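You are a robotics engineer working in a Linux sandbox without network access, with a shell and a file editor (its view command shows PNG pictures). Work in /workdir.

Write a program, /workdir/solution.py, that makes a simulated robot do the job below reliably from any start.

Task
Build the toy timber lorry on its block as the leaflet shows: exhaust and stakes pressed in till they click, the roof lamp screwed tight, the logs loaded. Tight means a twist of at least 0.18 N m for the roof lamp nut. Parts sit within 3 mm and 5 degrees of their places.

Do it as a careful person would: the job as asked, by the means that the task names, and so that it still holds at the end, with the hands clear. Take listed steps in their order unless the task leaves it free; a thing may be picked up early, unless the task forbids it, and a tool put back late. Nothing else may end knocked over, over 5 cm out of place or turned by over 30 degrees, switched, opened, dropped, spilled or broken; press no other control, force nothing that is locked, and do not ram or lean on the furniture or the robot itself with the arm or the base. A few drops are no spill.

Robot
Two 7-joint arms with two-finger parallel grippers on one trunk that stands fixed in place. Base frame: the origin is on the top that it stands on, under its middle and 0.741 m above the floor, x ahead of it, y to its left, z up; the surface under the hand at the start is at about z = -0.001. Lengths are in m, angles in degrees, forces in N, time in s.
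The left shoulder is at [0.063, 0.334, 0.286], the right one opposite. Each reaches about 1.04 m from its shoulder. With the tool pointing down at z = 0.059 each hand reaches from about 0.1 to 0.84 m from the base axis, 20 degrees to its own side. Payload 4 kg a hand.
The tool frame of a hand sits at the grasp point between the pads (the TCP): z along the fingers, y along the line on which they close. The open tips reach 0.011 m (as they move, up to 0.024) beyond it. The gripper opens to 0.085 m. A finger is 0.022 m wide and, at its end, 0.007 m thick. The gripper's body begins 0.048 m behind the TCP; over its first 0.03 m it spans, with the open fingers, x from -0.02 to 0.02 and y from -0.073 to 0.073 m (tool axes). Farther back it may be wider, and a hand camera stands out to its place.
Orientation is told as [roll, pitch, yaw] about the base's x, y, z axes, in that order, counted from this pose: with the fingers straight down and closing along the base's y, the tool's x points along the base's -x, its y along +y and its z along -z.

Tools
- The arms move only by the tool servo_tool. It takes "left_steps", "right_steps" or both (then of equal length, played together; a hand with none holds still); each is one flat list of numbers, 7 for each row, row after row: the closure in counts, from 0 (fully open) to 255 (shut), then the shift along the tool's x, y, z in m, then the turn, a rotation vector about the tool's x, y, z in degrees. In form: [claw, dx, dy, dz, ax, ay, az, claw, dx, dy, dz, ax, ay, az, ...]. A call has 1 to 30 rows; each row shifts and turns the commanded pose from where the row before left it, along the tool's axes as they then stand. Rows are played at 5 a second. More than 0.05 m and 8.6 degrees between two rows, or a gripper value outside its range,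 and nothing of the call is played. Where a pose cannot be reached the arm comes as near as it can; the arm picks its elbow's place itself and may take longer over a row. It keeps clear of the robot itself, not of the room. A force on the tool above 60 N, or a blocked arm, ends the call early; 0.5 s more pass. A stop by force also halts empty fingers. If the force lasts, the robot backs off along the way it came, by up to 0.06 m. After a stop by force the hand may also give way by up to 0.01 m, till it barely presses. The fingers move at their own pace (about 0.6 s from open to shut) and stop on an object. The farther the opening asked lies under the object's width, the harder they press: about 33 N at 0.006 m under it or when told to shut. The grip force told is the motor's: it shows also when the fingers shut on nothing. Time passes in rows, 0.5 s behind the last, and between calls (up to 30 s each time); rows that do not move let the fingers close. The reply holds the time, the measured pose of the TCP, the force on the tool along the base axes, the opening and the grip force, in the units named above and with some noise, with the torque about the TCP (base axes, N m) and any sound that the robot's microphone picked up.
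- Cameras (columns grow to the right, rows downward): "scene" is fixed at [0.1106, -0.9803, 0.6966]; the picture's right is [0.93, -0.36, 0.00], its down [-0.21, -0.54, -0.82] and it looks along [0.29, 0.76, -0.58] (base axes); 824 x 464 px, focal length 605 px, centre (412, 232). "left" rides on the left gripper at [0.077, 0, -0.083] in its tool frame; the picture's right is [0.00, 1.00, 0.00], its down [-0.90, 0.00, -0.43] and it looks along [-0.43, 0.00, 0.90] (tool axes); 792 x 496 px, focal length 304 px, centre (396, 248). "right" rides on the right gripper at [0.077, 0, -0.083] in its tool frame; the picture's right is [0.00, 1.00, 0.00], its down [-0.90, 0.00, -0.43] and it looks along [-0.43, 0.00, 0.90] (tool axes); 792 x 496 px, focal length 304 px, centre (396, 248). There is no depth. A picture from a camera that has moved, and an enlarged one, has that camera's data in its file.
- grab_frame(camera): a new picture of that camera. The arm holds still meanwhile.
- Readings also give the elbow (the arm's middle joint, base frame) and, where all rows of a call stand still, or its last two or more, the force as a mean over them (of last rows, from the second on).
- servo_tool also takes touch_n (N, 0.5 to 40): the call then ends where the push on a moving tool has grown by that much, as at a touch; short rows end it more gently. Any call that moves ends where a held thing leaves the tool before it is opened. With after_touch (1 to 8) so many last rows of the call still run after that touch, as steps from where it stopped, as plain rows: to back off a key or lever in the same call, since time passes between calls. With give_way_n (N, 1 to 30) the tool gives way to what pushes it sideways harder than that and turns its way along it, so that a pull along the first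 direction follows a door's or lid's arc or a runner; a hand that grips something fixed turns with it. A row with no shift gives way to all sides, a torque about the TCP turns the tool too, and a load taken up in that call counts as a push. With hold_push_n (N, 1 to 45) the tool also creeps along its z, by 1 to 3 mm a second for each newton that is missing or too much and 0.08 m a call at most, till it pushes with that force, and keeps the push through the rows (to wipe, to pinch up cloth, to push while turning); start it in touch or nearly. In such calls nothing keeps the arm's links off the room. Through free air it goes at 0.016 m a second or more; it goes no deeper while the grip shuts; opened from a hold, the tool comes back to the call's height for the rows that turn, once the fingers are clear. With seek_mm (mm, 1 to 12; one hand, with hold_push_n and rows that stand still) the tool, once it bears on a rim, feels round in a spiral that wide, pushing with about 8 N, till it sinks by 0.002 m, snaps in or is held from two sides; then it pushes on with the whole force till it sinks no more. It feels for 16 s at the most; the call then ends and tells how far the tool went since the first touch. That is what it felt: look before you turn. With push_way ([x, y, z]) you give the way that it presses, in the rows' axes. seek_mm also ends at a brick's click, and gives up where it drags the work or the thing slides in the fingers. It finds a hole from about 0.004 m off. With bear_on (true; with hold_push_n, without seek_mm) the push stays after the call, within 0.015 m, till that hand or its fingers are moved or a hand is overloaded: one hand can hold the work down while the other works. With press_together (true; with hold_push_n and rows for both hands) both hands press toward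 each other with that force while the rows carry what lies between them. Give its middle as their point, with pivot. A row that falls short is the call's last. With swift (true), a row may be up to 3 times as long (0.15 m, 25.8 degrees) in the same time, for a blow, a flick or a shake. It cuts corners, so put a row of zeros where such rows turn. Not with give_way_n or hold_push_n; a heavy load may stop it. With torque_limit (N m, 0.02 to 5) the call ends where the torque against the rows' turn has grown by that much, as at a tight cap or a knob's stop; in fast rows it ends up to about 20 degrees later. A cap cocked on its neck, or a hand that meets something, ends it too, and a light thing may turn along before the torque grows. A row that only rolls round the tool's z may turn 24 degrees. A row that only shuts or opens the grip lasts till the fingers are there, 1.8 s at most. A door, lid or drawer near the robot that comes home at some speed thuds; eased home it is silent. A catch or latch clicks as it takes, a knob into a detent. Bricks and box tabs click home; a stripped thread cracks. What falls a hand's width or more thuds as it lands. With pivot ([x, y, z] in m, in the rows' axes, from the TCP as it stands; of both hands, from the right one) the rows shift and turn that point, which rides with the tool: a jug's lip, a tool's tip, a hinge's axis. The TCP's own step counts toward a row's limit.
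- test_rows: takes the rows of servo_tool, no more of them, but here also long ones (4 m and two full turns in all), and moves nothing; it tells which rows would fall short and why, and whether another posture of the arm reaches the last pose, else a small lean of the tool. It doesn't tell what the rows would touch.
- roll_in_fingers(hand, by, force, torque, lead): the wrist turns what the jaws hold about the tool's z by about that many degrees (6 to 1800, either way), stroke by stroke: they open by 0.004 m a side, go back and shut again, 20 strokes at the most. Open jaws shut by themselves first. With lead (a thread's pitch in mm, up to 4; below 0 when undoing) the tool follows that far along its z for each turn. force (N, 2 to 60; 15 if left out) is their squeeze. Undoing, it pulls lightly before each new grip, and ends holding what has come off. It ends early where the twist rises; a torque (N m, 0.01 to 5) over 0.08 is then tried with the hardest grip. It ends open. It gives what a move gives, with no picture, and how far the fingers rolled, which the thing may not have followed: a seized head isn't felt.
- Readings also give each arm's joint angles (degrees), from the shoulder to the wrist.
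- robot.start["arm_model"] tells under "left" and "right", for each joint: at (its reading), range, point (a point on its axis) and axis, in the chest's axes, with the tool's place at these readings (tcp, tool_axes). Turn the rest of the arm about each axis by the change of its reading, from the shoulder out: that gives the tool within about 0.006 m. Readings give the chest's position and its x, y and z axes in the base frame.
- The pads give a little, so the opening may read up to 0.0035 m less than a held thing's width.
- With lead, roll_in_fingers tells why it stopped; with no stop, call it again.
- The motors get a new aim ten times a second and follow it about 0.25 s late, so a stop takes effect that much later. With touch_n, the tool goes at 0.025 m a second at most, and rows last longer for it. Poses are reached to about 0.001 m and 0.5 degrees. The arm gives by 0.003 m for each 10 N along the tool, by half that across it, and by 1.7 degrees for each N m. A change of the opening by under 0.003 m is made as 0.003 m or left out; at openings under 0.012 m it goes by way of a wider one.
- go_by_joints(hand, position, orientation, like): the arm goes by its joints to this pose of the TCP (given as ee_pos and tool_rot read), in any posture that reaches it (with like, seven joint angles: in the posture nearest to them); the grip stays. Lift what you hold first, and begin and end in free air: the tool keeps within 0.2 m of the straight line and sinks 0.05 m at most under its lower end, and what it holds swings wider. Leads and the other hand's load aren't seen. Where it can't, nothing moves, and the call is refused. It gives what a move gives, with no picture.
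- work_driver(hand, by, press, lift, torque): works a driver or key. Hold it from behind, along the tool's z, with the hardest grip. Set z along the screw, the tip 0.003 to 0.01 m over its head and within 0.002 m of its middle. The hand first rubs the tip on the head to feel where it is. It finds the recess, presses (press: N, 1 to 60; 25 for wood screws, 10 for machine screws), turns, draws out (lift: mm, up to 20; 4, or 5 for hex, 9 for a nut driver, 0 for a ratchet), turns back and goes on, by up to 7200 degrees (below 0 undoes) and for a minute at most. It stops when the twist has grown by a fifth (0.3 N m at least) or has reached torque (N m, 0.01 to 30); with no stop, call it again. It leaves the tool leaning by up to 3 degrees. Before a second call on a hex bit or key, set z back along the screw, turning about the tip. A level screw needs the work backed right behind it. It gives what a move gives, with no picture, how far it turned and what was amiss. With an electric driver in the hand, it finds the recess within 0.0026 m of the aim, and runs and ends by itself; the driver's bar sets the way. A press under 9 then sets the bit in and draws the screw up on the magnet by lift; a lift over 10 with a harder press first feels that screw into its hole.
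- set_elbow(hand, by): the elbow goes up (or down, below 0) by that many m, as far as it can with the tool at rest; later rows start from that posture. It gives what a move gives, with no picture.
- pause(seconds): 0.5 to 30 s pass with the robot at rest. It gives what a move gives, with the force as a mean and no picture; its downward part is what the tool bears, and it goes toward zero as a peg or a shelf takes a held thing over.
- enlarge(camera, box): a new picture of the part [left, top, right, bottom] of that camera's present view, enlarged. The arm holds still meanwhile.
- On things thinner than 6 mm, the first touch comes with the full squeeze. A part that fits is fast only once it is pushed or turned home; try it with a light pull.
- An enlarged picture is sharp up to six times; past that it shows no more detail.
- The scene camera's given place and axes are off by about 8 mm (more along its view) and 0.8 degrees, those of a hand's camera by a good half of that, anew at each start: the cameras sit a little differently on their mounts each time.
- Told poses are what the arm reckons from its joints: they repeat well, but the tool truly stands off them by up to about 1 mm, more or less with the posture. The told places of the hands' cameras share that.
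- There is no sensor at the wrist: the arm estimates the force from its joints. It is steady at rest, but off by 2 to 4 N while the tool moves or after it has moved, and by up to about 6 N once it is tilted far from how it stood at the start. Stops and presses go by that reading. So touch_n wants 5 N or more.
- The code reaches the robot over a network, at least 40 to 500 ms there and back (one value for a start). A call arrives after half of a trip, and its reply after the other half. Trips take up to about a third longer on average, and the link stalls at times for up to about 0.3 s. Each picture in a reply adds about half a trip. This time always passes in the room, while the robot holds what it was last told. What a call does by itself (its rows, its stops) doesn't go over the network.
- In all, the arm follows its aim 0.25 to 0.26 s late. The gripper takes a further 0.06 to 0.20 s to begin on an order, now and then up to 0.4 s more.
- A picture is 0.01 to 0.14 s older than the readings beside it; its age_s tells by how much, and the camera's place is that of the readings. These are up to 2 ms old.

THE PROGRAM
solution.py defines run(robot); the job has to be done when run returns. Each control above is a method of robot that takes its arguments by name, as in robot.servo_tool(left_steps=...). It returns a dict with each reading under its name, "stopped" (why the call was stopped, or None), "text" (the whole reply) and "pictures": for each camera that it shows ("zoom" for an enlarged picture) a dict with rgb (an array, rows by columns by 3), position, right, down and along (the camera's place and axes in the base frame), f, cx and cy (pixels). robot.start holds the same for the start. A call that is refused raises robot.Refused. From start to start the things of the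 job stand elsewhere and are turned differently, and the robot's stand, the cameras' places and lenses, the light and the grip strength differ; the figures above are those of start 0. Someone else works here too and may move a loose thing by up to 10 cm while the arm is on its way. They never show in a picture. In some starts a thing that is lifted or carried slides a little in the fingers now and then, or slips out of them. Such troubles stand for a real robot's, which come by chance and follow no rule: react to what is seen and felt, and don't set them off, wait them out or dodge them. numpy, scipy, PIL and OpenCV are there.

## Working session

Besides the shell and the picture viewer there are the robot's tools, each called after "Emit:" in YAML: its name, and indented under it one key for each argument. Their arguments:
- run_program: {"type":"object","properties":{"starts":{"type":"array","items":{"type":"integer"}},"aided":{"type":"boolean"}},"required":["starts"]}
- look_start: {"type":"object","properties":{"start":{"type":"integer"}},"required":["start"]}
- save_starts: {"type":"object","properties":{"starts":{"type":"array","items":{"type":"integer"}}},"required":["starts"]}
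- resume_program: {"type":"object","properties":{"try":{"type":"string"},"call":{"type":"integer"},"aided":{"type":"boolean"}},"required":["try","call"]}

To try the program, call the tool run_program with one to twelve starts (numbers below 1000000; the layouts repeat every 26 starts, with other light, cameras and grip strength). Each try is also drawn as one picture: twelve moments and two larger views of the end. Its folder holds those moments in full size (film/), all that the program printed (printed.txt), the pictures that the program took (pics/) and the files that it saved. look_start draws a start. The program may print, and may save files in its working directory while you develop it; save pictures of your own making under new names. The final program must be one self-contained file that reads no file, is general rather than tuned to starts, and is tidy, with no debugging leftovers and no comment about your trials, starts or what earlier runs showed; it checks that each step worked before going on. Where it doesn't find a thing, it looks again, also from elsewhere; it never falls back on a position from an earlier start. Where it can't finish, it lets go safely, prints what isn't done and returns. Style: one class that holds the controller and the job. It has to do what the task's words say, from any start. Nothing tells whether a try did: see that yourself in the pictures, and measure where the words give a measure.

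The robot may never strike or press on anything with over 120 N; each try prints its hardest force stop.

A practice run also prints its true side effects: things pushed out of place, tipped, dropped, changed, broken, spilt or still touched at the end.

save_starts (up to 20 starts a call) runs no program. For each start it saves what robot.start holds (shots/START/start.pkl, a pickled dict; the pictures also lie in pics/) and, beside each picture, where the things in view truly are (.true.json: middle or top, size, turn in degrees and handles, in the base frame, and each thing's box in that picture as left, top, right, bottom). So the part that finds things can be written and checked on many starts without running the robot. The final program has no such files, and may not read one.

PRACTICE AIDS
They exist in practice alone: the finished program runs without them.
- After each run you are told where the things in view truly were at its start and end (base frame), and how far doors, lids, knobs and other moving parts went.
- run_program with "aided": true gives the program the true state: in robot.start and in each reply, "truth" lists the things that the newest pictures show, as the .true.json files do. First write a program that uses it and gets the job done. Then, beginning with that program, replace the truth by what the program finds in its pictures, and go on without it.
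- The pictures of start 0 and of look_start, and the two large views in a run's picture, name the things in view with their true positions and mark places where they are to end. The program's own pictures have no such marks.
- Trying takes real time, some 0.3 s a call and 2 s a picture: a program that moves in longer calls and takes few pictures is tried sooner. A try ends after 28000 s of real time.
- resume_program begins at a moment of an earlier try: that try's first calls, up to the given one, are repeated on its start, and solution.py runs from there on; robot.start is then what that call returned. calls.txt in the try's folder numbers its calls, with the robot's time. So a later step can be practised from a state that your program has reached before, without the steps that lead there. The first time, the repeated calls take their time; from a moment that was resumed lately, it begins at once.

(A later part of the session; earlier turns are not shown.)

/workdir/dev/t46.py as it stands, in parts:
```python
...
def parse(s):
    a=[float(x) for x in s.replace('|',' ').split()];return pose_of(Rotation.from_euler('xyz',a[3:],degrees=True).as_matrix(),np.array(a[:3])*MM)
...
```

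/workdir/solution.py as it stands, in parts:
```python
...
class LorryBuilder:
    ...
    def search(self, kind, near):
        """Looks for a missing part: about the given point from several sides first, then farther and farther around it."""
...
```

```bash
cd /workdir; sed -n 1401,1780p solution.py
```

```text
                    self.adopt(kind, found.pose, False)
            if self.missing(kind) < missing:
                return
        raise Trouble(f"the {kind} is nowhere to be seen")

    def repose(self, thing, pose, eye):
        """The nearest pose, as seen from the eye, in which a loose part would stand in its socket or rest on level ground."""
        for socket in SOCKETS.get(thing.kind, []):
            if offset(pose, self.board @ socket)[0] < 8 * MM and pose[2, 2] > 0.95:
                return shift(*pose[:2, 3], (self.board @ socket)[2, 3])
        pose = squared(thing.kind, pose)
        body, sight = apply(pose, grid(*np.linspace(thing.shape.low, thing.shape.high, 14).T)), unit(eye - pose[:3, 3])
        ground = np.percentile(top_of(self.bodies(thing), body), 72)
        return shift(*sight / max(sight[2], 0.5) * (ground - body[:, 2].min())) @ pose

    def gap_around(self, thing, pose, bodies):
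        skin = apply(pose, skin_of(thing.kind))
        return clearance(skin, np.zeros(len(skin)), bodies)

    def afloat(self, thing, pose):
        """How far a part at this pose would hang over, or sink into, what is under it."""
        return abs(self.gap_around(thing, pose, self.bodies(thing)))

    def refit(self, thing, views, reach=0.012):
        """Fits a loose part anew to close views, and notes whether they settle which way round it lies."""
        kind, shape, others, fits = thing.kind, thing.shape, self.screens(thing), []
        heart, free = apply(thing.pose, shape.heart), [6 * MM] * 3 + [10] * 3
        poses = [shift(*heart) @ turn(Z, angle * min(0.1 / shape.size, 4)) @ shift(*-heart) @ thing.pose for angle in range(-2, 3)]
        start = best_match(shape, poses, square(reach, 1.5 * MM, np.arange(-2, 3) * reach / 3), views, 2 * MM, others)[0]
        start = levelled(kind, unspun(kind, fit(shape, start, views, free, others, 3 * MM).pose, thing.pose))
        for pose in [start] if thing.clear else look_alikes(kind, start):
            found = fit(shape, pose, views, free, others, 2 * MM if pose is start else 3 * MM)
            found.share -= 0.04 * max(self.afloat(thing, found.pose) / MM - 2, 0)
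            level = fit(shape, self.repose(thing, found.pose, views[-1].camera[:3, 3]), views,
                        [6 * MM, 6 * MM, 0.3 * MM, 0.02, 0.02, 10], others, 2 * MM)
            sunk = 0 if kind in SOCKETS else 0.04 * max(self.afloat(thing, level.pose) / MM - 3, 0)
            found = level if level.share - sunk > found.share - 0.06 else found
            found.pose = levelled(kind, unspun(kind, found.pose, pose))
            found.misfit = red_misfit(shape, found.pose, views, others)
            fits.append(found)
        best, *rivals = sorted(fits, key=lambda found: found.misfit / 2 - found.support)
        twins = [other.pose for other in self.of_kind(kind) if other is not thing]
        newest = fit(shape, best.pose, views[-1:], [MM] * 3 + [1] * 3, others, 2 * MM)
        gone = newest.share < 0.3 and newest.support < -10
        if gone or rating(shape, best, views, others) < 0.72 or not apart(shape, best.pose, twins):
            return False

        def beaten(rival):
            same_up = rival.pose[:3, 2] @ best.pose[:3, 2] > 0.95
            if offset(unspun(kind, rival.pose, best.pose), best.pose)[1] < 18 or rival.misfit - best.misfit > 50:
                return True
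            return best.support - rival.support > (4 if kind in SPINS else 9) and not (same_up and "red" in shape.paint)

        thing.pose, thing.clear = best.pose, all(map(beaten, rivals))
        return True

    def around(self, thing, margin=0.02):
        return apply(thing.pose, corners(thing.shape.low - margin, thing.shape.high + margin))

    def lose(self, thing, near):
        self.forget(thing)
        self.search(thing.kind, near)

    def locate(self, thing, views, reach=0.012):
        """Refits a loose part; one that has gone is searched for."""
        if not self.refit(thing, views, reach):
            self.lose(thing, thing.pose[:3, 3])
            raise Trouble(f"the {thing.kind} is not where it was")

    def inspect(self, thing, views=()):
        """Looks at a part from several sides, until it is plain which way round it lies."""
        good, front = list(views), heading(thing.pose)
        for turns in (35, 200, 110, 290):
            view = self.look_at(apply(thing.pose, thing.shape.heart), max(0.22, 2.6 * thing.shape.size), self.around(thing),
                                way=unit(-Z - 0.65 * turn(Z, front + turns)[:3, 0]))
            if self.refit(thing, good + [view]):
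                good.append(view)
                if thing.clear and len(good) > 1:
                    return
        if len(good) == len(views):
            self.locate(thing, [view], 0.02)
        thing.clear = True

    # ------------------------------------------------------------ choosing a grip

    def stances(self, hand, tools, lift, most_lean=60):
        """A first cost for each of an array of tool poses: infinite where the arm cannot hold it or lift from it."""
        lean = np.degrees(np.arccos(np.clip(-tools[..., 2, 2], -1, 1)))
        slope = np.degrees(np.arcsin(np.clip(np.abs(tools[..., 2, 1]), 0, 1)))
        cost, possible = np.full(lean.shape, np.inf), (lean < most_lean + 2) & (slope < 36) & ~self.shunned(hand, tools)
        if possible.any():
            joints, margin = posture(self.arms[hand], [tools[possible], raised(tools[possible], lift)])
            cost[possible] = np.where(margin.min(axis=0) > 4, strain(joints, margin).max(axis=0), np.inf)
        return cost + 4 * lean / most_lean + slope / 5

    def crowding(self, hand, tool, width, opening, bodies):
        """A cost for how little room the hand has on its way to a tool pose; infinite where it would touch."""
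        gap = self.room_for(hand, tool, width, bodies, far=6 * MM)
        for lift in (0, 0.012, 0.03, 0.06, 0.1):
            if gap > 0.8 * MM:
                gap = min(gap, self.room_for(hand, backed(tool, lift), opening, bodies, far=6 * MM))
        return 0.1 * (6 - gap / MM) ** 2 if gap > 0.8 * MM else np.inf

    def best_stance(self, hand, tools, costs, width, plays, bodies, limit):
        """The cheapest of the tool poses, room included: its cost, its index and the opening for the fingers."""
        best = (limit, None, None)
        for i in np.argsort(costs)[:40]:
            for rank, play in enumerate(plays):
                if costs[i] + rank * 0.7 < best[0]:
                    cost = costs[i] + rank * 0.7 + self.crowding(hand, tools[i], width, min(width + play, OPEN), bodies)
                    if cost < best[0]:
                        best = (cost, i, min(width + play, OPEN))
        return best

    def plan(self, thing, wish, hands=HANDS, near=None, bodies=None):
        """The best hand and grip to take a part up and put it at one of the wished poses, or None.

        For a rough wish a makeshift will do, and a part that lies aslant may be gripped as if it lay more nearly level.
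        """
        grips, bodies, spins = grips_of(thing.kind), bodies or self.bodies(thing), symmetries(thing.kind)
        level = unspun(thing.kind, squared(thing.kind, thing.pose), thing.pose)
        shares = (0, 0.35, 0.65, 1) if wish.rough and offset(level, thing.pose)[1] > 4 else (0,)
        poses = np.concatenate([nudged(thing.pose, share * difference(level, thing.pose)) @ spins for share in shares])
        picks, puts = poses @ grips.poses[:, None], wish.goals @ grips.poses[:, None]
        detour = 0 if near is None else (np.abs(picks - near) @ (0.5, 0.5, 0.5, 10)).sum(axis=-1)
        options, askew = [], np.repeat(shares, len(spins))
        for hand in hands:
            pick_costs = self.stances(hand, picks, 0.07) + detour + MAKESHIFT * askew
            useful = np.flatnonzero(np.isfinite(pick_costs).any(axis=1) & (wish.rough | (grips.costs < MAKESHIFT)))
            put_costs = self.stances(hand, puts[useful], wish.lift, wish.lean) + wish.costs
            for g, costs in zip(useful, put_costs):
                own = grips.costs[g] + 0.3 * (hand in self.parked)
                options.append((own + pick_costs[g].min() + costs.min(), own, hand, g, pick_costs[g], costs))
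        best = SimpleNamespace(cost=1000.0)
        for count, (least, own, hand, g, pick_costs, put_costs) in enumerate(sorted(options, key=lambda option: option[0])):
            if least > best.cost - 0.05 or count > (60 if best.cost < 1000 else 400):
                break
            width, model = grips.widths[g], hand_model(round(grips.widths[g] / MM) + 7)
            if clearance(apply(grips.poses[g], model.points), model.radii, [(thing.shape, np.eye(4))]) < 2.4 * MM:
                continue
            pick_costs[(askew > 0) & ~holds(thing, picks[g], width)] += 3 * MAKESHIFT
            pick, i, opening = self.best_stance(hand, picks[g], pick_costs, width, (0.014, 7 * MM), bodies,
                                                best.cost - own - put_costs.min())
            if i is not None:
                put, j, _ = self.best_stance(hand, puts[g], put_costs, width, (6 * MM,), bodies, best.cost - own - pick)
                if j is not None:
                    best = SimpleNamespace(cost=own + pick + put, hand=hand, grip=grips.poses[g], width=width, opening=opening,
                                           tool=picks[g, i], goal=wish.goals[j])
        return best if best.cost < 1000 else None

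    def seat(self, step):
        """Where the step's part belongs, going by the part that takes it."""
        return self.of_kind(step.host)[0].pose @ shift(*step.place - np.array(ORIGINS[step.host]) * MM)

    def seat_wish(self, step):
        """The poses at which the step's part may be let go; a log may roll the last bit down beside its neighbour."""
        drops, spins = np.array([0, 4, 8, 11, 13, 16] if step.kind == "log" else [0]), symmetries(step.kind)
        spins = spins[::3] if step.kind == "log" else spins
        return SimpleNamespace(goals=np.concatenate([raised(self.seat(step), drop * MM) @ spins for drop in drops]),
                               costs=np.repeat(drops / 3, len(spins)), lift=step.depth + 0.02, rough=False,
                               lean={"nut": 1, "stake": 45, "exhaust": 45}.get(step.kind, 60))

    def righting(self, pose, bodies):
        """A cost for reaching a part that lies on its side with the hand leaning toward the part's top."""
        place, yaw = apply(pose, 0.04 * Z) + 0.03 * Z, heading(pose, 2)
        tools = np.array([tool_pose(place, yaw, 45), tool_pose(place, yaw + 180, -45)])
        return min(self.best_stance(hand, tools, self.stances(hand, tools, 0.04), 0.03, (0,), bodies, 20)[0] for hand in HANDS)

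    def rest_wish(self, thing, count, spins):
        """Poses at which a part can be laid down on a bare piece of the board, the right way up for choice.

        The more often a part has been tried, the more freely its place is chosen.
        """
        cell, bodies, dice = 5 * MM, self.bodies(thing), np.random.default_rng(abs(thing.tries))
        ticks = [np.arange(-half - cell, half + 2 * cell, cell) for half in BOARD_SIZE / 2]
        spots = apply(self.board, grid(*ticks, [0]))
        bare = np.abs(top_of(bodies, spots) - spots[:, 2]) < MM
        room = cv2.distanceTransform(np.uint8(bare).reshape(len(ticks[0]), -1), cv2.DIST_L2, 3) * cell
        goals, costs, face_costs = [], [], (70 * (thing.kind in PRESS_FITS), 70, 30, 30, 30, 30)
        for face, yaw in grid(RESTS[thing.kind], range(0, 360, 30)):
            rest = turn(Z, yaw) @ resting(thing.shape, FACES[face])
            least = cv2.erode(room, footprint(thing.shape, rest, cell), borderType=cv2.BORDER_CONSTANT, borderValue=0).ravel()
            prices = np.where(least > 0.01, np.maximum(0.05 - least, 0) * 150, np.inf) + face_costs[face]
            prices += np.linalg.norm((spots - MIDDLE)[:, :2], axis=1) * 10 + dice.uniform(0, 4) * max(thing.tries - 1, 0)
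            for _ in range(count):
                i = prices.argmin()
                goal = shift(*spots[i]) @ pose_of(self.board[:3, :3]) @ rest
                sideways = face > 1 and thing.kind not in LOOSE_FITS and np.isfinite(prices[i])
                goals.append(goal @ spins)
                costs += [prices[i] + (self.righting(goal, bodies) if sideways else 0)] * len(spins)
                prices[np.linalg.norm(spots - spots[i], axis=1) < 0.12] = np.inf
        return SimpleNamespace(goals=np.concatenate(goals), costs=np.array(costs), lift=0.05, rough=True, lean=60)

    # ------------------------------------------------------------ taking a part up

    def free(self, hand, tool, room=0.012):
        return (posture(self.arms[hand], tool)[1] > 4 and not self.shunned(hand, tool)
                and self.room_for(hand, tool, self.width(hand), self.bodies(), self.load(hand)) > room)

    def hover_over(self, thing, hand, tool):
        """A pose over the grip from which the hand's camera sees the part."""
        top = apply(thing.pose, thing.shape.box)[:, 2].max()
        for height in (0.045, 0.03, 0.015):
            hover = backed(tool, max(min(top, tool[2, 3] + 0.04) + height + finger_reach(self.width(hand)) - tool[2, 3], 0.04))
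            if posture(self.arms[hand], hover)[1] > 4:
                break
        return hover

    def side_view(self, thing, hand, tool):
        """A view of a part from beside the line of the grip, with the hand turned as for the grip."""
        heart, span = apply(thing.pose, thing.shape.heart), max(0.21, 2.6 * thing.shape.size)
        poses = [pose_of(tool[:3, :3], heart - tool[:3, :3] @ (far * span * unit(SIGHT + (x, y, 0)) + self.mounts[hand][:3, 3]))
                 for far in (1, 1.3) for x, y in ((0, 0.4), (0, -0.4), (0.2, 0), (-0.25, 0.4), (-0.25, -0.4))]
        for pose in poses:
            if self.free(hand, pose, 0.02):
                self.travel(hand, pose)
                self.settle()
                return self.photograph(hand, self.around(thing))
        return self.look_at(heart, span, self.around(thing), hands=[hand])

    def approach(self, thing, wish):
        """Looks closely at a part and brings a hand over it; tells the plan, or None where no grip serves the wish."""
        plan = self.plan(thing, wish)
        if plan is None:
            return None
        hand = plan.hand
        self.set_fingers(hand, plan.opening)
        views = [self.side_view(thing, hand, plan.tool)]
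        self.locate(thing, views)
        if not thing.clear and thing.kind == "bonnet":
            self.inspect(thing, views)
        for looks in range(4):
            near, plan = plan.tool, self.plan(thing, wish, [hand], plan.tool)
            if plan is None and len(views) == 1:
                self.inspect(thing, views)
                plan = self.plan(thing, wish, [hand], near)
            if plan is None:
                return None
            hover = self.hover_over(thing, hand, plan.tool)
            if len(views) > 1 and self.arrived(hand, hover, 0.02, 12):
                break
            self.travel(hand, hover)
            if looks < 3:
                self.settle()
                views = [views[0], self.photograph(hand, self.around(thing))]
                self.locate(thing, views, 6 * MM)
                if not thing.clear:
                    self.inspect(thing, views)
        return plan

    def take(self, thing, wish):
        """Grips a part so that the wish can be met, and lifts it; tells the plan, or None."""
        plan = self.approach(thing, wish)
        if plan is None:
            return None
        hand = plan.hand
        if abs(self.width(hand) - plan.opening) > 2 * MM:
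            self.set_fingers(hand, plan.opening)
        self.follow(hand, [backed(plan.tool, 0.035)], 0.012, 4)
        stopped = self.follow(hand, [backed(plan.tool, 0.03), backed(plan.tool, 8 * MM)], 4 * MM, touch_n=8)
        stopped = stopped or self.follow(hand, [plan.tool], 2.5 * MM, touch_n=8)
        if not stopped and not self.arrived(hand, plan.tool, 1.5 * MM, 1.5):
            stopped = self.follow(hand, [plan.tool], 2.5 * MM, touch_n=8)
        if not self.arrived(hand, plan.tool, 2.5 * MM):
            self.back_off(thing, plan, "force" not in (stopped or ""))
            raise Trouble(f"the fingers do not get down to the {thing.kind}")
        self.set_fingers(hand, 0)
        if abs(self.width(hand) - plan.width) > 5 * MM:
            self.set_fingers(hand, plan.opening)
            self.back_off(thing, plan, False)
            raise Trouble(f"the fingers have not got the {thing.kind}")
        missed = inverse(self.tool(hand)) @ plan.tool
        thing.in_hand, thing.width, thing.hand = shift(missed[0, 3], 0, missed[2, 3]) @ inverse(plan.grip), plan.width, hand
        self.held = thing
        self.lift(hand)
        return plan

    def back_off(self, thing, plan, unreached):
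        """Leaves a grip that has failed; unless it may have been bad luck, later plans keep away from it."""
        thing.misses += 1
        if unreached or thing.misses > 1:
            self.avoided[plan.hand].append(plan.tool)
        self.follow(plan.hand, [backed(self.tool(plan.hand), 0.06)], 0.015)

    def lift(self, hand):
        """Lifts the held part straight up, until it is over all that stands under or through it."""
        start, thing = self.tool(hand), self.held
        body = apply(start @ thing.in_hand, grid(*map(np.arange, thing.shape.low, thing.shape.high + 4 * MM, [4 * MM] * 3)))
        rise = np.clip(top_of(self.bodies(), body).max() + 0.012 - body[:, 2].min(), 0.04, 0.16)
        self.follow(hand, [raised(start, 0.015)], 5 * MM)
        self.check_hold(hand)
        self.follow(hand, [raised(start, rise)], 0.012)
        self.check_hold(hand)

    def check_hold(self, hand):
        """Notices a part that has slipped out of the fingers, and looks for it."""
        thing = self.held
        if thing and thing.hand == hand and self.width(hand) < thing.width - 6 * MM:
            self.held, near = None, self.tool(hand)[:3, 3]
            self.follow(hand, [raised(self.tool(hand), 0.05)], 0.015)
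            self.set_fingers(hand, 0.06)
            self.lose(thing, near)
            raise Trouble(f"the {thing.kind} slipped out")

    def fit_in_hand(self, view):
        """Fits the held part to a view and notes how it lies in the hand.

        The outline of a small round part tells little of its distance, so that is taken to slide only up or down.
        """
        thing, tool, small = self.held, view.tool, self.held.kind in UPRIGHTS
        up = backed(tool, 1)[:3, 3] - tool[:3, 3]
        axes = np.c_[np.cross(tool[:3, 1], up), tool[:3, 1], up]
        spread = [0.1 * MM, 0.3 * MM, MM, 0.3, 0.2, 0.3] if small else [2 * MM, 0.3 * MM, 2 * MM, 1, 4, 1]
        found = fit(thing.shape, tool @ thing.in_hand, [view], spread, reach=2 * MM, axes=axes)
        if found.share < 0.7:
            poses = [tool @ turn(Y, angle) @ thing.in_hand for angle in np.arange(-12, 13) * min(0.15 / thing.shape.size, 2)]
            shifts = grid([0] if small else np.arange(-12, 13), [0], np.arange(-16, 9)) * MM @ axes.T
            slid = fit(thing.shape, best_match(thing.shape, poses, shifts, [view], 1.2 * MM)[0], [view], spread, reach=2 * MM, axes=axes)
            found = slid if slid.share > found.share + 0.12 * small else found
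        if found.share > 0.45:
            thing.in_hand = unspun(thing.kind, inverse(tool) @ found.pose, thing.in_hand)
        return found.share > 0.45

    def let_go(self, hand, rise=0.07):
        thing, self.held = self.held, None
        thing.pose = self.tool(hand) @ thing.in_hand
        self.set_fingers(hand, thing.width + 6 * MM)
        self.follow(hand, [backed(self.tool(hand), 0.03)], 8 * MM)
        self.follow(hand, [raised(self.tool(hand), rise - 0.03)], 0.02)

    def held_view(self, hand, points):
        """A view of the held part together with the given points."""
        self.settle()
        self.check_hold(hand)
        thing = self.held
        thing.pose = self.tool(hand) @ thing.in_hand
        view = self.photograph(hand, np.r_[self.around(thing, 0.012), points])
        thing.clear = self.fit_in_hand(view)
        view.covers.append((thing.shape, view.tool @ thing.in_hand))
        return view

    def feel_down(self, hand, tool, start, end=-2.5 * MM, force=6):
        """Lowers the tool from one height over a pose toward another; tells the height at which it comes to bear."""
        self.follow(hand, [raised(tool, start + 2 * MM)], 4 * MM, 2)
        self.follow(hand, [raised(tool, start)], 1.2 * MM, 2)
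        heights = [start]
        while heights[-1] > end:
            heights.append(heights[-1] - (3 * MM if 0.014 < heights[-1] < start - 0.018 else MM))
        self.follow(hand, [raised(tool, height) for height in heights[1:]], touch_n=force)
        self.check_hold(hand)
        return self.tool(hand)[2, 3] - tool[2, 3]

    def put_down(self):
        """Lays the held part down on a bare piece of the board."""
        thing, hand = self.held, self.held.hand
        self.lift(hand)
        wish = self.rest_wish(thing, 3, symmetries(thing.kind))
        for _ in range(8):
            tools = wish.goals @ inverse(thing.in_hand)
            costs = self.stances(hand, tools, wish.lift) + wish.costs
            for fall in (0, 6 * MM, 0.015, 0.03):
                _, i, _ = self.best_stance(hand, raised(tools, fall), costs, thing.width, (6 * MM,), self.bodies(), np.inf)
                if i is not None:
                    break
            else:
                break
            goal = wish.goals[i]
            site = apply(goal, grid(*np.linspace(thing.shape.low - 0.01, thing.shape.high + 0.01, 9).T))
            site[:, 2] = self.board[2, 3]
            try:
                self.travel(hand, raised(tools[i], 0.05))
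            except Unreached:
                site = None
            if site is not None:
                view = self.held_view(hand, site)
                seen = site[in_sight(view, site, self.screens())]
                if (np.abs(hues_at(view, seen) - view.mat)[:, 1] > 0.12).sum() <= 0.08 * len(seen):
                    self.feel_down(hand, goal @ inverse(thing.in_hand), 8 * MM if thing.clear else 0.045, -6 * MM)
                    thing.clear = False
                    return self.let_go(hand)
```

```bash
cd /workdir; sed -n 1781,2150p solution.py
```

```text
            wish.costs[np.linalg.norm(wish.goals[:, :2, 3] - goal[:2, 3], axis=1) < 0.05] = np.inf
        self.follow(hand, [raised(self.tool(hand), self.board[2, 3] - self.tool(hand)[2, 3])], 4 * MM, touch_n=6)
        thing.clear = False
        self.let_go(hand)

    def clear_way(self, thing, wish):
        """Lays aside a loose part that keeps the hand from meeting the wish for this one."""
        loose = [other for other in self.things if not other.placed and other is not thing]
        plan = self.plan(thing, wish, bodies=self.bodies(thing, *loose))
        for other in loose if plan else []:
            if any(np.isinf(self.crowding(plan.hand, tool, plan.width, plan.opening, [(other.shape, other.pose)]))
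                   for tool in (plan.tool, plan.goal @ plan.grip)) and self.lay_anew(other):
                return True
        return False

    def lay_anew(self, thing):
        """Takes a part up in any way and lays it down where, and as, it is easier to grip."""
        if self.take(thing, self.rest_wish(thing, 2, symmetries(thing.kind)[::9])):
            self.put_down()
            return True
        return False

    def touch_top(self, hand, tool):
        """Sets the shut fingertips down at a tool pose, and tells whether they bear on something there."""
        self.travel(hand, raised(tool, 0.035))
        self.set_fingers(hand, 0)
        return self.feel_down(hand, tool, 0.015, -7 * MM) > -4 * MM

    def leave_top(self, hand):
        self.follow(hand, [raised(self.aims[hand], 0.06)], 0.01)
        self.set_fingers(hand, 0.05)

    def drag_out(self, thing):
        """Rolls a round part away from what it lies against, with the shut fingertips on its top; tells whether it could."""
        if thing.kind not in SPINS or abs(thing.pose[2, :3] @ SPINS[thing.kind]) > 0.5:
            return False
        bodies, skin = self.bodies(thing), apply(thing.pose, skin_of(thing.kind))
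        spots = self.ground(self.around(thing, 0.05)).reshape(-1, 3)
        walls = spots[top_of(bodies, spots) > skin[:, 2].min() + 3 * MM]
        top = apply(thing.pose, thing.shape.heart)
        top[2] = max(top_of([(thing.shape, thing.pose)], top[None])[0], top[2])
        sides = [unit(side * axis * (1, 1, 0)) for axis in thing.pose[:3, :3].T if abs(axis[2]) < 0.7 for side in (1, -1)]
        way = min(sides, key=lambda way: np.exp(-cdist((skin + 0.014 * way)[:, :2], walls[:, :2]) / 0.01).sum() - way @ (MIDDLE - top))
        choices = grid((0, 180), (0, -15, 15, -30, 30), (0, -0.2, 0.2))
        along = np.cross(Z, way) * np.ptp(skin @ np.cross(Z, way))
        tools = np.array([tool_pose(top - 7 * MM * way + aside * along, np.degrees(np.arctan2(way[1], way[0])) + flip, 0, roll)
                          @ shift(z=-finger_reach(0) - abs(roll) * 0.12 * MM) for flip, roll, aside in choices])
        stroke = shift(*0.028 * way)
        bodies += [(shape, inverse(stroke) @ pose) for shape, pose in bodies]
        for hand in sorted(HANDS, key=lambda hand: self.stances(hand, tools, 0.04).min()):
            i = self.best_stance(hand, tools, self.stances(hand, tools, 0.04) + 5 * np.abs(choices[:, 2]), 0, (0,), bodies, np.inf)[1]
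            if i is not None:
                self.set_fingers(hand, 0)
                if self.touch_top(hand, tools[i]):
                    self.follow(hand, [stroke @ self.aims[hand]], 1.5 * MM, hold_push_n=6)
                self.leave_top(hand)
                thing.pose, thing.misses = shift(*0.014 * way) @ thing.pose, 0
                self.forgive()
                self.inspect(thing)
                return True
        return False

    def fetch(self, step):
        """Takes up a part for the step and tells the plan; None if something had to be found or moved first."""
        wish = self.seat_wish(step)
        loose = sorted((thing for thing in self.of_kind(step.kind) if not thing.placed),
                       key=lambda thing: (thing.tries, offset(thing.pose, self.seat(step))[0]))
        block = self.of_kind("block")[0]
        if not loose:
            return self.search(step.kind, block.pose[:3, 3])
        loose = [thing for thing in loose
                 if np.isfinite(top_of([(block.shape, block.pose)], apply(thing.pose, [thing.shape.heart]))[0])] or loose
        for thing in loose:
            thing.tries += 1
            if thing.misses > 2 and self.drag_out(thing):
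                return None
            plan = self.take(thing, wish)
            if plan:
                return plan
        for thing in loose:
            self.inspect(thing)
            plan = self.take(thing, wish)
            if plan or self.clear_way(thing, wish) or self.lay_anew(thing):
                return plan
        if not any(self.clear_way(thing, self.rest_wish(thing, 2, symmetries(thing.kind)[::9])) or self.drag_out(thing)
                   for thing in loose):
            self.forgive()
            raise Trouble(f"the {step.kind} lies where no hand can grip it")

    # ------------------------------------------------------------ putting a part on the lorry

    def fit_lorry(self, views, host="block", reach=0.03):
        """Fits the block with what is built on it, and then the part that takes the next one."""
        built, block = [thing for thing in self.things if thing.placed], self.of_kind("block")[0]
        whole = merged([(block.shape, np.zeros(3))] + [(step.part.shape, step.place) for step in self.steps
                                                       if step.part and step.kind not in LOOSE_FITS])
        others, level = self.screens(*built), [5 * MM, 5 * MM, 0.5 * MM, 0.1, 0.1, 3]
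        screens = others + [(thing.shape, thing.pose) for thing in built if thing.kind in LOOSE_FITS]
        found = fit(whole, block.pose, views, level, screens, 3 * MM)
        if found.share < 0.68:
            poses = [block.pose @ turn(Z, angle * reach / 0.03) for angle in range(-10, 11)]
            start = best_match(whole, poses, square(reach, reach / 20), views, reach / 15, others, 150)[0]
            found = max(found, fit(whole, start, views, level, others, reach / 10), key=lambda one: one.share - 0.1 * (one is not found))
        if found.share < 0.5:
            return False
        moved = found.pose @ np.linalg.inv(block.pose)
        for thing in built:
            thing.pose = moved @ thing.pose
        if host != "block":
            host = self.of_kind(host)[0]
            host.pose = fit(host.shape, block.pose @ shift(*np.array(ORIGINS[host.kind]) * MM), views,
                            [0.4 * MM, 0.4 * MM, 0.1 * MM, 0.05, 0.05, 0.3], self.screens(host), MM).pose
        return True

    def lorry_views(self, span, count=2):
        """Views of the whole lorry from either side."""
        block = self.of_kind("block")[0]
        points = apply(block.pose, corners((-0.45 * span, -0.25 * span, 0), (0.45 * span, 0.25 * span, 0.14)))
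        ways = [unit(block.pose[:3, :3] @ way) for way in ((0.15, 0.5, -1), (-0.15, -0.5, -1))]
        return [self.look_at(apply(block.pose, 0.06 * Z), span, points, way=way) for way in ways[:count]]

    def find_lorry(self):
        for span in (0.36, 0.5):
            if self.fit_lorry(self.lorry_views(span), reach=span - 0.3):
                self.block_lost = False
                return
        raise Trouble("the block is nowhere to be seen")

    def seating(self, step, spin):
        """The tool pose that seats the held part, aimed at the mouth of its seat."""
        return raised(self.seat(step) @ shift(z=step.depth) @ spin @ inverse(self.held.in_hand), -step.depth)

    def sight_seat(self, hand, step, views):
        views = views + [self.held_view(hand, apply(self.seat(step), corners((-0.045, -0.04, 0), (0.045, 0.04, 0.01))))]
        if not self.held.clear:
            raise Trouble(f"the {step.kind} is not to be seen in the hand")
        if not self.fit_lorry(views, step.host):
            self.block_lost = True
            raise Trouble("the block is not where it was")
        return views

    def line_up(self, hand, step, spin):
        """Brings the held part over its seat by sight, and tells the tool pose that seats it."""
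        above, views = step.depth + 0.012, []
        hover = raised(self.seating(step, spin), above)
        asides = [raised(shift(*(hover[:3, :2] @ way) * (1, 1, 0)) @ hover, up) for up in (0.015, 0.05)
                  for way in ((-0.03, 0.06), (-0.03, -0.06), (0, 0.06), (0, -0.06), (-0.06, 0))]
        for pose in [pose for pose in asides if self.free(hand, pose)][:1]:
            self.travel(hand, pose)
            views = self.sight_seat(hand, step, [])
        for _ in range(4):
            self.travel(hand, raised(self.seating(step, spin), above))
            self.sight_seat(hand, step, views)
            tool = self.seating(step, spin)
            if self.room_for(hand, tool, self.held.width, self.bodies()) < -MM:
                break
            if self.arrived(hand, raised(tool, above), 4 * MM, 3):
                return tool
        raise Trouble(f"the {step.kind} lies badly in the fingers")

    def centred(self, hand, tool, height, way):
        """Feels to either end of the play that the bolt has in the held part, and tells the tool pose midway."""
        ends = []
        for side in (1, -1):
            self.follow(hand, [raised(shift(*side * 2.5 * MM * way) @ tool, height)], MM)
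            ends.append((self.tool(hand) - tool)[:3, 3] @ way)
        return shift(*np.mean(ends) * way) @ tool

    def peck(self, hand, step, tool, enough, count):
        """Lowers the held part into its seat; where it catches, tries again a little to the side. Tells if it got in."""
        along, across = self.seat(step)[:3, :2].T
        around = [np.sqrt(k) * 0.6 * MM * turn(Z, 137.5 * k)[:3, 0] for k in range(count)]
        asides, lowest, start = list(around), np.inf, step.depth + 3 * MM
        while asides:
            aside = shift(*asides.pop(0)) @ tool
            height = self.feel_down(hand, aside, start)
            if height < enough:
                return True
            start = height + 3 * MM
            if height < min(lowest, step.depth) - 4 * MM:
                tool, asides, lowest = aside, list(around), height
                if step.depth > 0.05 and abs(step.depth - THREAD - height) < 4 * MM:
                    tool = self.centred(hand, tool, start, along)
                    asides = [y * MM * across for y in (0, 0.5, -0.5, 0, 0.9, -0.9, 0.3, -0.3, 1.3, -1.3) * 2]
        return False

    def touch_rim(self, hand, step, tool):
        """Feels for the face beside a seat's mouth, and tells the tool pose, corrected along the camera's line of sight, or None."""
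        thing, seat = self.held, self.seat(step)
        ways = [unit(tool[:3, 1] * (side, side, 0)) for side in (1, -1)]
        way = max(ways, key=lambda way: self.room_for(hand, raised(shift(*4 * MM * way) @ tool, step.depth), thing.width,
                                                      self.bodies(), far=3 * MM) - MM * way @ seat[:3, 1] * np.sign(step.place[1]))
        error = self.feel_down(hand, shift(*4 * MM * way) @ tool, step.depth + 5 * MM, step.depth - 7 * MM) - step.depth
        sight = apply(thing.in_hand, np.zeros(3)) - self.mounts[hand][:3, 3]
        sight = tool[:3, :3] @ sight
        self.follow(hand, [raised(self.tool(hand), 3 * MM)])
        if abs(error) > 6 * MM:
            return None
        return shift(*sight / min(sight[2], -0.7 * np.linalg.norm(sight)) * error) @ tool

    def trim(self, hand, tool, way):
        """Shifts the tool along a level line until its reading agrees with the pose."""
        for _ in range(3):
            error = (tool - self.tool(hand))[:3, 3] @ way
            if abs(error) > 0.5 * MM:
                self.follow(hand, [shift(*error * way) @ self.aims[hand]], MM)

    def insert(self, hand, step, spin):
        """Lowers the held part into its seat, or a press fit or the nut into its mouth; tells the tool pose that seats it."""
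        for count in (7, 12, 18):
            tool, enough = self.line_up(hand, step, spin), 4.5 * MM
            if step.kind in UPRIGHTS:
                tool, enough = self.touch_rim(hand, step, tool), step.depth - 2 * MM
            got_in = tool is not None and self.peck(hand, step, tool, enough, count)
            if step.kind not in SPINS:
                self.held_view(hand, np.zeros((0, 3)))
                metres, degrees = offset(self.tool(hand) @ self.held.in_hand, self.seat(step))
                got_in = metres < (5 if got_in else 2.5) * MM and degrees < 2
            if got_in:
                return tool
            self.lift(hand)
        raise Trouble(f"the {step.kind} does not go into its seat")

    def push_in(self, hand, tool):
        """Pushes the held press fit down until it clicks or slides in the fingers."""
        at = raised(self.aims[hand], tool[2, 3] - self.aims[hand][2, 3])
        for beyond in (4, 7, 10, 13, 16):
            if self.clicked() or self.tool(hand)[2, 3] < tool[2, 3] - 2.5 * MM:
                break
            self.follow(hand, [raised(at, -beyond * MM)], 1.5 * MM)
        self.follow(hand, [raised(at, self.tool(hand)[2, 3] - at[2, 3])], 4 * MM)

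    def clicked(self):
        return "snap" in self.heard or "click" in self.heard

    def press_top(self, thing):
        """Presses on a part that stands in its hole with the shut fingertips, harder each time until it clicks."""
        top = apply(thing.pose, thing.shape.high * Z) + finger_reach(0) * Z
        hand, tools = thing.hand, np.array([tool_pose(top, yaw) for yaw in range(0, 360, 10)])
        costs = self.stances(hand, tools, 0.04) + np.abs(tools - self.tool(hand)).sum(axis=(1, 2)) / 4
        _, i, _ = self.best_stance(hand, tools, costs, 0, (0,), self.bodies(thing), np.inf)
        if i is None:
            return
        if self.touch_top(hand, tools[i]):
            for force in (25, 35, 45):
                if not self.clicked():
                    self.follow(hand, [self.aims[hand]] * 8, hold_push_n=force)
        self.leave_top(hand)

    def screw_down(self, hand):
        """Turns the nut, which stands on the bolt's tip, until it has twice withstood the twist; tells whether it did."""
        thing, self.held = self.held, None
        start, turned, stops = self.tool(hand), 0.0, 0
        for _ in range(10):
            reply = self.command("roll_in_fingers", hand=hand, by=90 if stops else 720, force=20, torque=TWIST, lead=PITCH / MM)
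            turned += abs(reply.get("fingers rolled", 0))
            stops = stops + 1 if "twist" in (reply["stopped"] or "") else 0
            if stops == 2 or "nothing" in (reply["stopped"] or ""):
                break
            self.set_fingers(hand, thing.width + 9 * MM)
            sunk = min(turned / 360 * PITCH, 8 * MM)
            self.follow(hand, [raised(unspun("nut", start, self.tool(hand)), -sunk)], 2 * MM)
        thing.in_hand = inverse(self.tool(hand)) @ raised(start, -8 * MM) @ thing.in_hand
        self.held = thing
        return stops == 2

    def sits(self, step, thing, views):
        """Whether the views show the part at the step's place."""
        seat = self.seat(step)
        found = fit(thing.shape, seat, views, [2 * MM, 2 * MM, 0.7 * MM, 2, 2, 2], self.screens(thing), 3 * MM)
        pose = unspun(thing.kind, found.pose, seat)
        return found.share > (0.45 if thing.kind == "log" else 0.55) and all(np.less(offset(pose, seat), (2.6 * MM, 4)))

    def confirm(self, step, thing):
        """Checks by sight that a part is at its place: from where the hand is, and in doubt from both sides."""
        self.settle()
        if not self.sits(step, thing, [self.photograph(thing.hand, self.around(thing, 0.03))]):
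            views = self.lorry_views(0.28)
            if not (self.fit_lorry(views, step.host) and self.sits(step, thing, views)):
                self.locate(thing, views, 0.02)
                raise Trouble(f"the {thing.kind} has not stayed at its place")

    def put_on(self, step):
        """Fetches the step's part, puts it in its place and checks it; tells the part, or None."""
        plan = self.fetch(step)
        if plan is None:
            return None
        thing, hand, self.heard = self.held, plan.hand, ""
        tool = self.insert(hand, step, inverse(self.seat(step)) @ plan.goal)
        if step.kind in PRESS_FITS:
            self.push_in(hand, tool)
        elif step.kind == "log":
            self.trim(hand, tool, self.seat(step)[:3, 0])
        elif step.kind == "nut" and not self.screw_down(hand):
            step.doubt = "it did not get tight"
        self.let_go(hand)
        thing.pose, thing.tries = self.seat(step), -1
        if step.kind in PRESS_FITS and not self.clicked():
            self.press_top(thing)
            step.doubt = None if self.clicked() else "it did not click"
        if step.kind not in PRESS_FITS or step.doubt:
            self.confirm(step, thing)
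        return thing

    def bedded_log(self, step):
        """A log that has fallen into the step's place and cannot be taken up again, or None."""
        for thing in self.of_kind("log") if step.kind == "log" else []:
            ends = apply(inverse(self.seat(step)) @ thing.pose, [-0.04 * X, 0.04 * X])
            if not thing.placed and np.abs(ends[:, 1:]).max() < 3.5 * MM and not self.plan(thing, self.seat_wish(step)):
                step.doubt = "it is not even with the others" if abs(ends[:, 0].mean()) > 3 * MM else None
                return thing
        return None

    def mount(self, step):
        if self.block_lost:
            self.find_lorry()
        step.doubt = None
        step.part = self.bedded_log(step) or self.put_on(step)
        if step.part:
            step.part.placed = True
            self.forgive()

    # ------------------------------------------------------------ the job

    def persist(self, action, done, tries):
        """Repeats an action, with the hands emptied first, until it is done."""
        for _ in range(tries):
            if done():
                break
            try:
                if self.held:
                    self.put_down()
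                action()
            except (Trouble, ValueError) as trouble:
                self.trouble = str(trouble)
        return done()

    def get_ready(self):
        """Sets up the cameras and finds the block and the parts."""
        self.things = []
        self.wake()
        self.survey()
        for kind in COUNTS:
            self.persist(lambda: self.search(kind, self.board[:3, 3]), lambda: not self.missing(kind), self.missing(kind))
        for block in self.of_kind("block"):
            self.inspect(block)
            block.placed = True

    def build(self):
        if self.persist(self.get_ready, lambda: any(thing.placed for thing in self.things), 3):
            for step in self.steps:
                if not self.persist(lambda: self.mount(step), lambda: step.part, 12):
                    step.doubt = self.trouble
                    break
        self.persist(lambda: [self.park(hand) for hand in HANDS], lambda: len(self.parked) == 2, 4)
        self.report()

    def report(self):
        undone = [f"{step.kind} ({step.doubt})" if step.doubt else step.kind for step in self.steps if step.doubt or not step.part]
        print("Not done: " + ", ".join(undone) if undone else "The lorry is built and loaded.")


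def run(robot):
    LorryBuilder(robot).build()
```

```bash
cd /workdir; python -m pyflakes solution.py 2>&1 | head; cat > dev/scan.py <<'E'
import ast,re,collections
src=open('/workdir/solution.py').read(); t=ast.parse(src)
names=collections.Counter(re.findall(r'[A-Za-z_]\w*',src))
for n in ast.walk(t):
    if isinstance(n,(ast.FunctionDef,ast.ClassDef)) and names[n.name]<2: print('unused def',n.name)
    if isinstance(n,ast.FunctionDef):
        loads={m.id for m in ast.walk(n) if isinstance(m,ast.Name) and isinstance(m.ctx,ast.Load)}
        stores={m.id for m in ast.walk(n) if isinstance(m,ast.Name) and isinstance(m.ctx,ast.Store)}
        for a in n.args.args:
            if a.arg not in loads and a.arg!='self': print('unused arg',n.name,a.arg)
        if any(a.arg=='self' for a in n.args.args) and 'self' not in loads: print('no self',n.name)
        for s in stores-loads-{'_'}: print('unused local',n.name,s)
for n in t.body:
    if isinstance(n,ast.Assign):
        for m in ast.walk(n.targets[0]):
            if isinstance(m,ast.Name) and names[m.id]<2: print('unused const',m.id)
attrs_s={m.attr for m in ast.walk(t) if isinstance(m,ast.Attribute) and isinstance(m.ctx,ast.Store)}
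attrs_l={m.attr for m in ast.walk(t) if isinstance(m,ast.Attribute) and isinstance(m.ctx,ast.Load)}
print('attrs never read',attrs_s-attrs_l)
print('long',[(i+1,len(l)) for i,l in enumerate(src.splitlines()) if len(l)>132])
print([l for l in src.splitlines() if re.search(r'DBG|print\(|open\(|imwrite|truth|start ?\d',l)])
E
python dev/scan.py; grep -n '#' solution.py | grep -v '# -----'
```

```text
python3.13: No module named pyflakes
unused def on_level
unused local pull_of_edges depth
unused local fit_from votes
unused def __init__
unused local overview score
no self gap_around
no self around
attrs never read set()
long [(280, 134), (328, 134), (912, 134), (959, 133), (1100, 134), (1718, 137), (1823, 135), (1831, 134), (1883, 137), (1968, 133)]
['def footprint(shape, pose, cell):', '        inside = footprint(shape, turn(Z, yaw) @ rest, cell)', '            least = cv2.erode(room, footprint(thing.shape, rest, cell), borderType=cv2.BORDER_CONSTANT, borderValue=0).ravel()', '        print("Not done: " + ", ".join(undone) if undone else "The lorry is built and loaded.")']
286:# Brightness, redness and yellowness beside the board's green (in natural logarithms), and how much they vary.
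920:# Where a part can be pinched: the point between the pads, the closing line, the width there, how far the fingertips
921:# may reach beyond the point (best first) and a cost. Lengths are in mm. A makeshift only serves to lay the part anew.
937:# The leaflet's steps: the part, the part that takes it, its place on the block, and how deep it goes in (mm).
```

```bash
cd /workdir/dev; grep -n "on_level" src/*.py *.py | head; cat ed.py; for l in 280 328 912 959 1100 1718 1823 1831 1883 1968; do sed -n ${l}p ../solution.py; done; grep -n "score" src/70_job.py src/60_base.py | head
```

```text
src/30_fit.py:34:def on_level(view, pixels, height):
t8.py:9:print('foot',apply(Bi,on_level(a,np.array([up(237,1390),up(608,1389)]),0))*1e3)
def sub(f,a,b,n=1):
    f='/workdir/dev/src/'+[x for x in __import__('os').listdir('/workdir/dev/src') if x.startswith(f)][0]
    s=open(f).read();assert s.count(a)>=1,(f,a[:80]);open(f,'w').write(s.replace(a,b,n))
def between(f,a,b,new):
    f='/workdir/dev/src/'+[x for x in __import__('os').listdir('/workdir/dev/src') if x.startswith(f)][0]
    s=open(f).read();i=s.index(a);j=s.index(b,i) if b else len(s);open(f,'w').write(s[:i]+new+s[j:])
COUNTS = {"block": 1, "deck": 1, "underframe": 1, "bonnet": 1, "cab": 1, "wheel set": 3, "log": 3, "nut": 1, "stake": 4, "exhaust": 1}
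    """The gripper at an opening: the shape that its camera sees, and test points on its skin with the radius that each stands for."""
        pose = best_match(shape, look_alikes(kind, pose), square(4 * MM, 2 * MM, np.arange(-2, 3) * 2 * MM), views, 2 * MM, others)[0]
                pose = straight @ turn(Y, tilt) @ turn(Z, flip) @ shift(aside * MM, 0, reaches[rank] * MM - finger_reach(width * MM))
            stopped = self.command("servo_tool", **{hand + "_steps": np.ravel(rows[first:first + 30]).tolist()}, **options)["stopped"]
            slid = fit(thing.shape, best_match(thing.shape, poses, shifts, [view], 1.2 * MM)[0], [view], spread, reach=2 * MM, axes=axes)
        way = min(sides, key=lambda way: np.exp(-cdist((skin + 0.014 * way)[:, :2], walls[:, :2]) / 0.01).sum() - way @ (MIDDLE - top))
            i = self.best_stance(hand, tools, self.stances(hand, tools, 0.04) + 5 * np.abs(choices[:, 2]), 0, (0,), bodies, np.inf)[1]
            found = max(found, fit(whole, start, views, level, others, reach / 10), key=lambda one: one.share - 0.1 * (one is not found))
        """Feels for the face beside a seat's mouth, and tells the tool pose, corrected along the camera's line of sight, or None."""
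src/60_base.py:236:        scores = match(pads, np.eye(4), shifts, [view], 1.2 * MM)
src/60_base.py:237:        fits = [fit(pads, shift(*shifts[i]), [view], [0.01] * 3 + [0.6] * 3, reach=2 * MM) for i in np.argsort(-scores)[:3]]
src/60_base.py:239:        self.log("pads", hand, difference(best.pose, np.eye(4)) * ([1e3] * 3 + [57.3] * 3), best.share, scores.max())  #DBG
src/60_base.py:288:            self.board, score = locate_board(first + views + views)
src/60_base.py:289:            self.log("board", self.board[:3, 3], np.degrees(rotvec(self.board)), score)  #DBG
```

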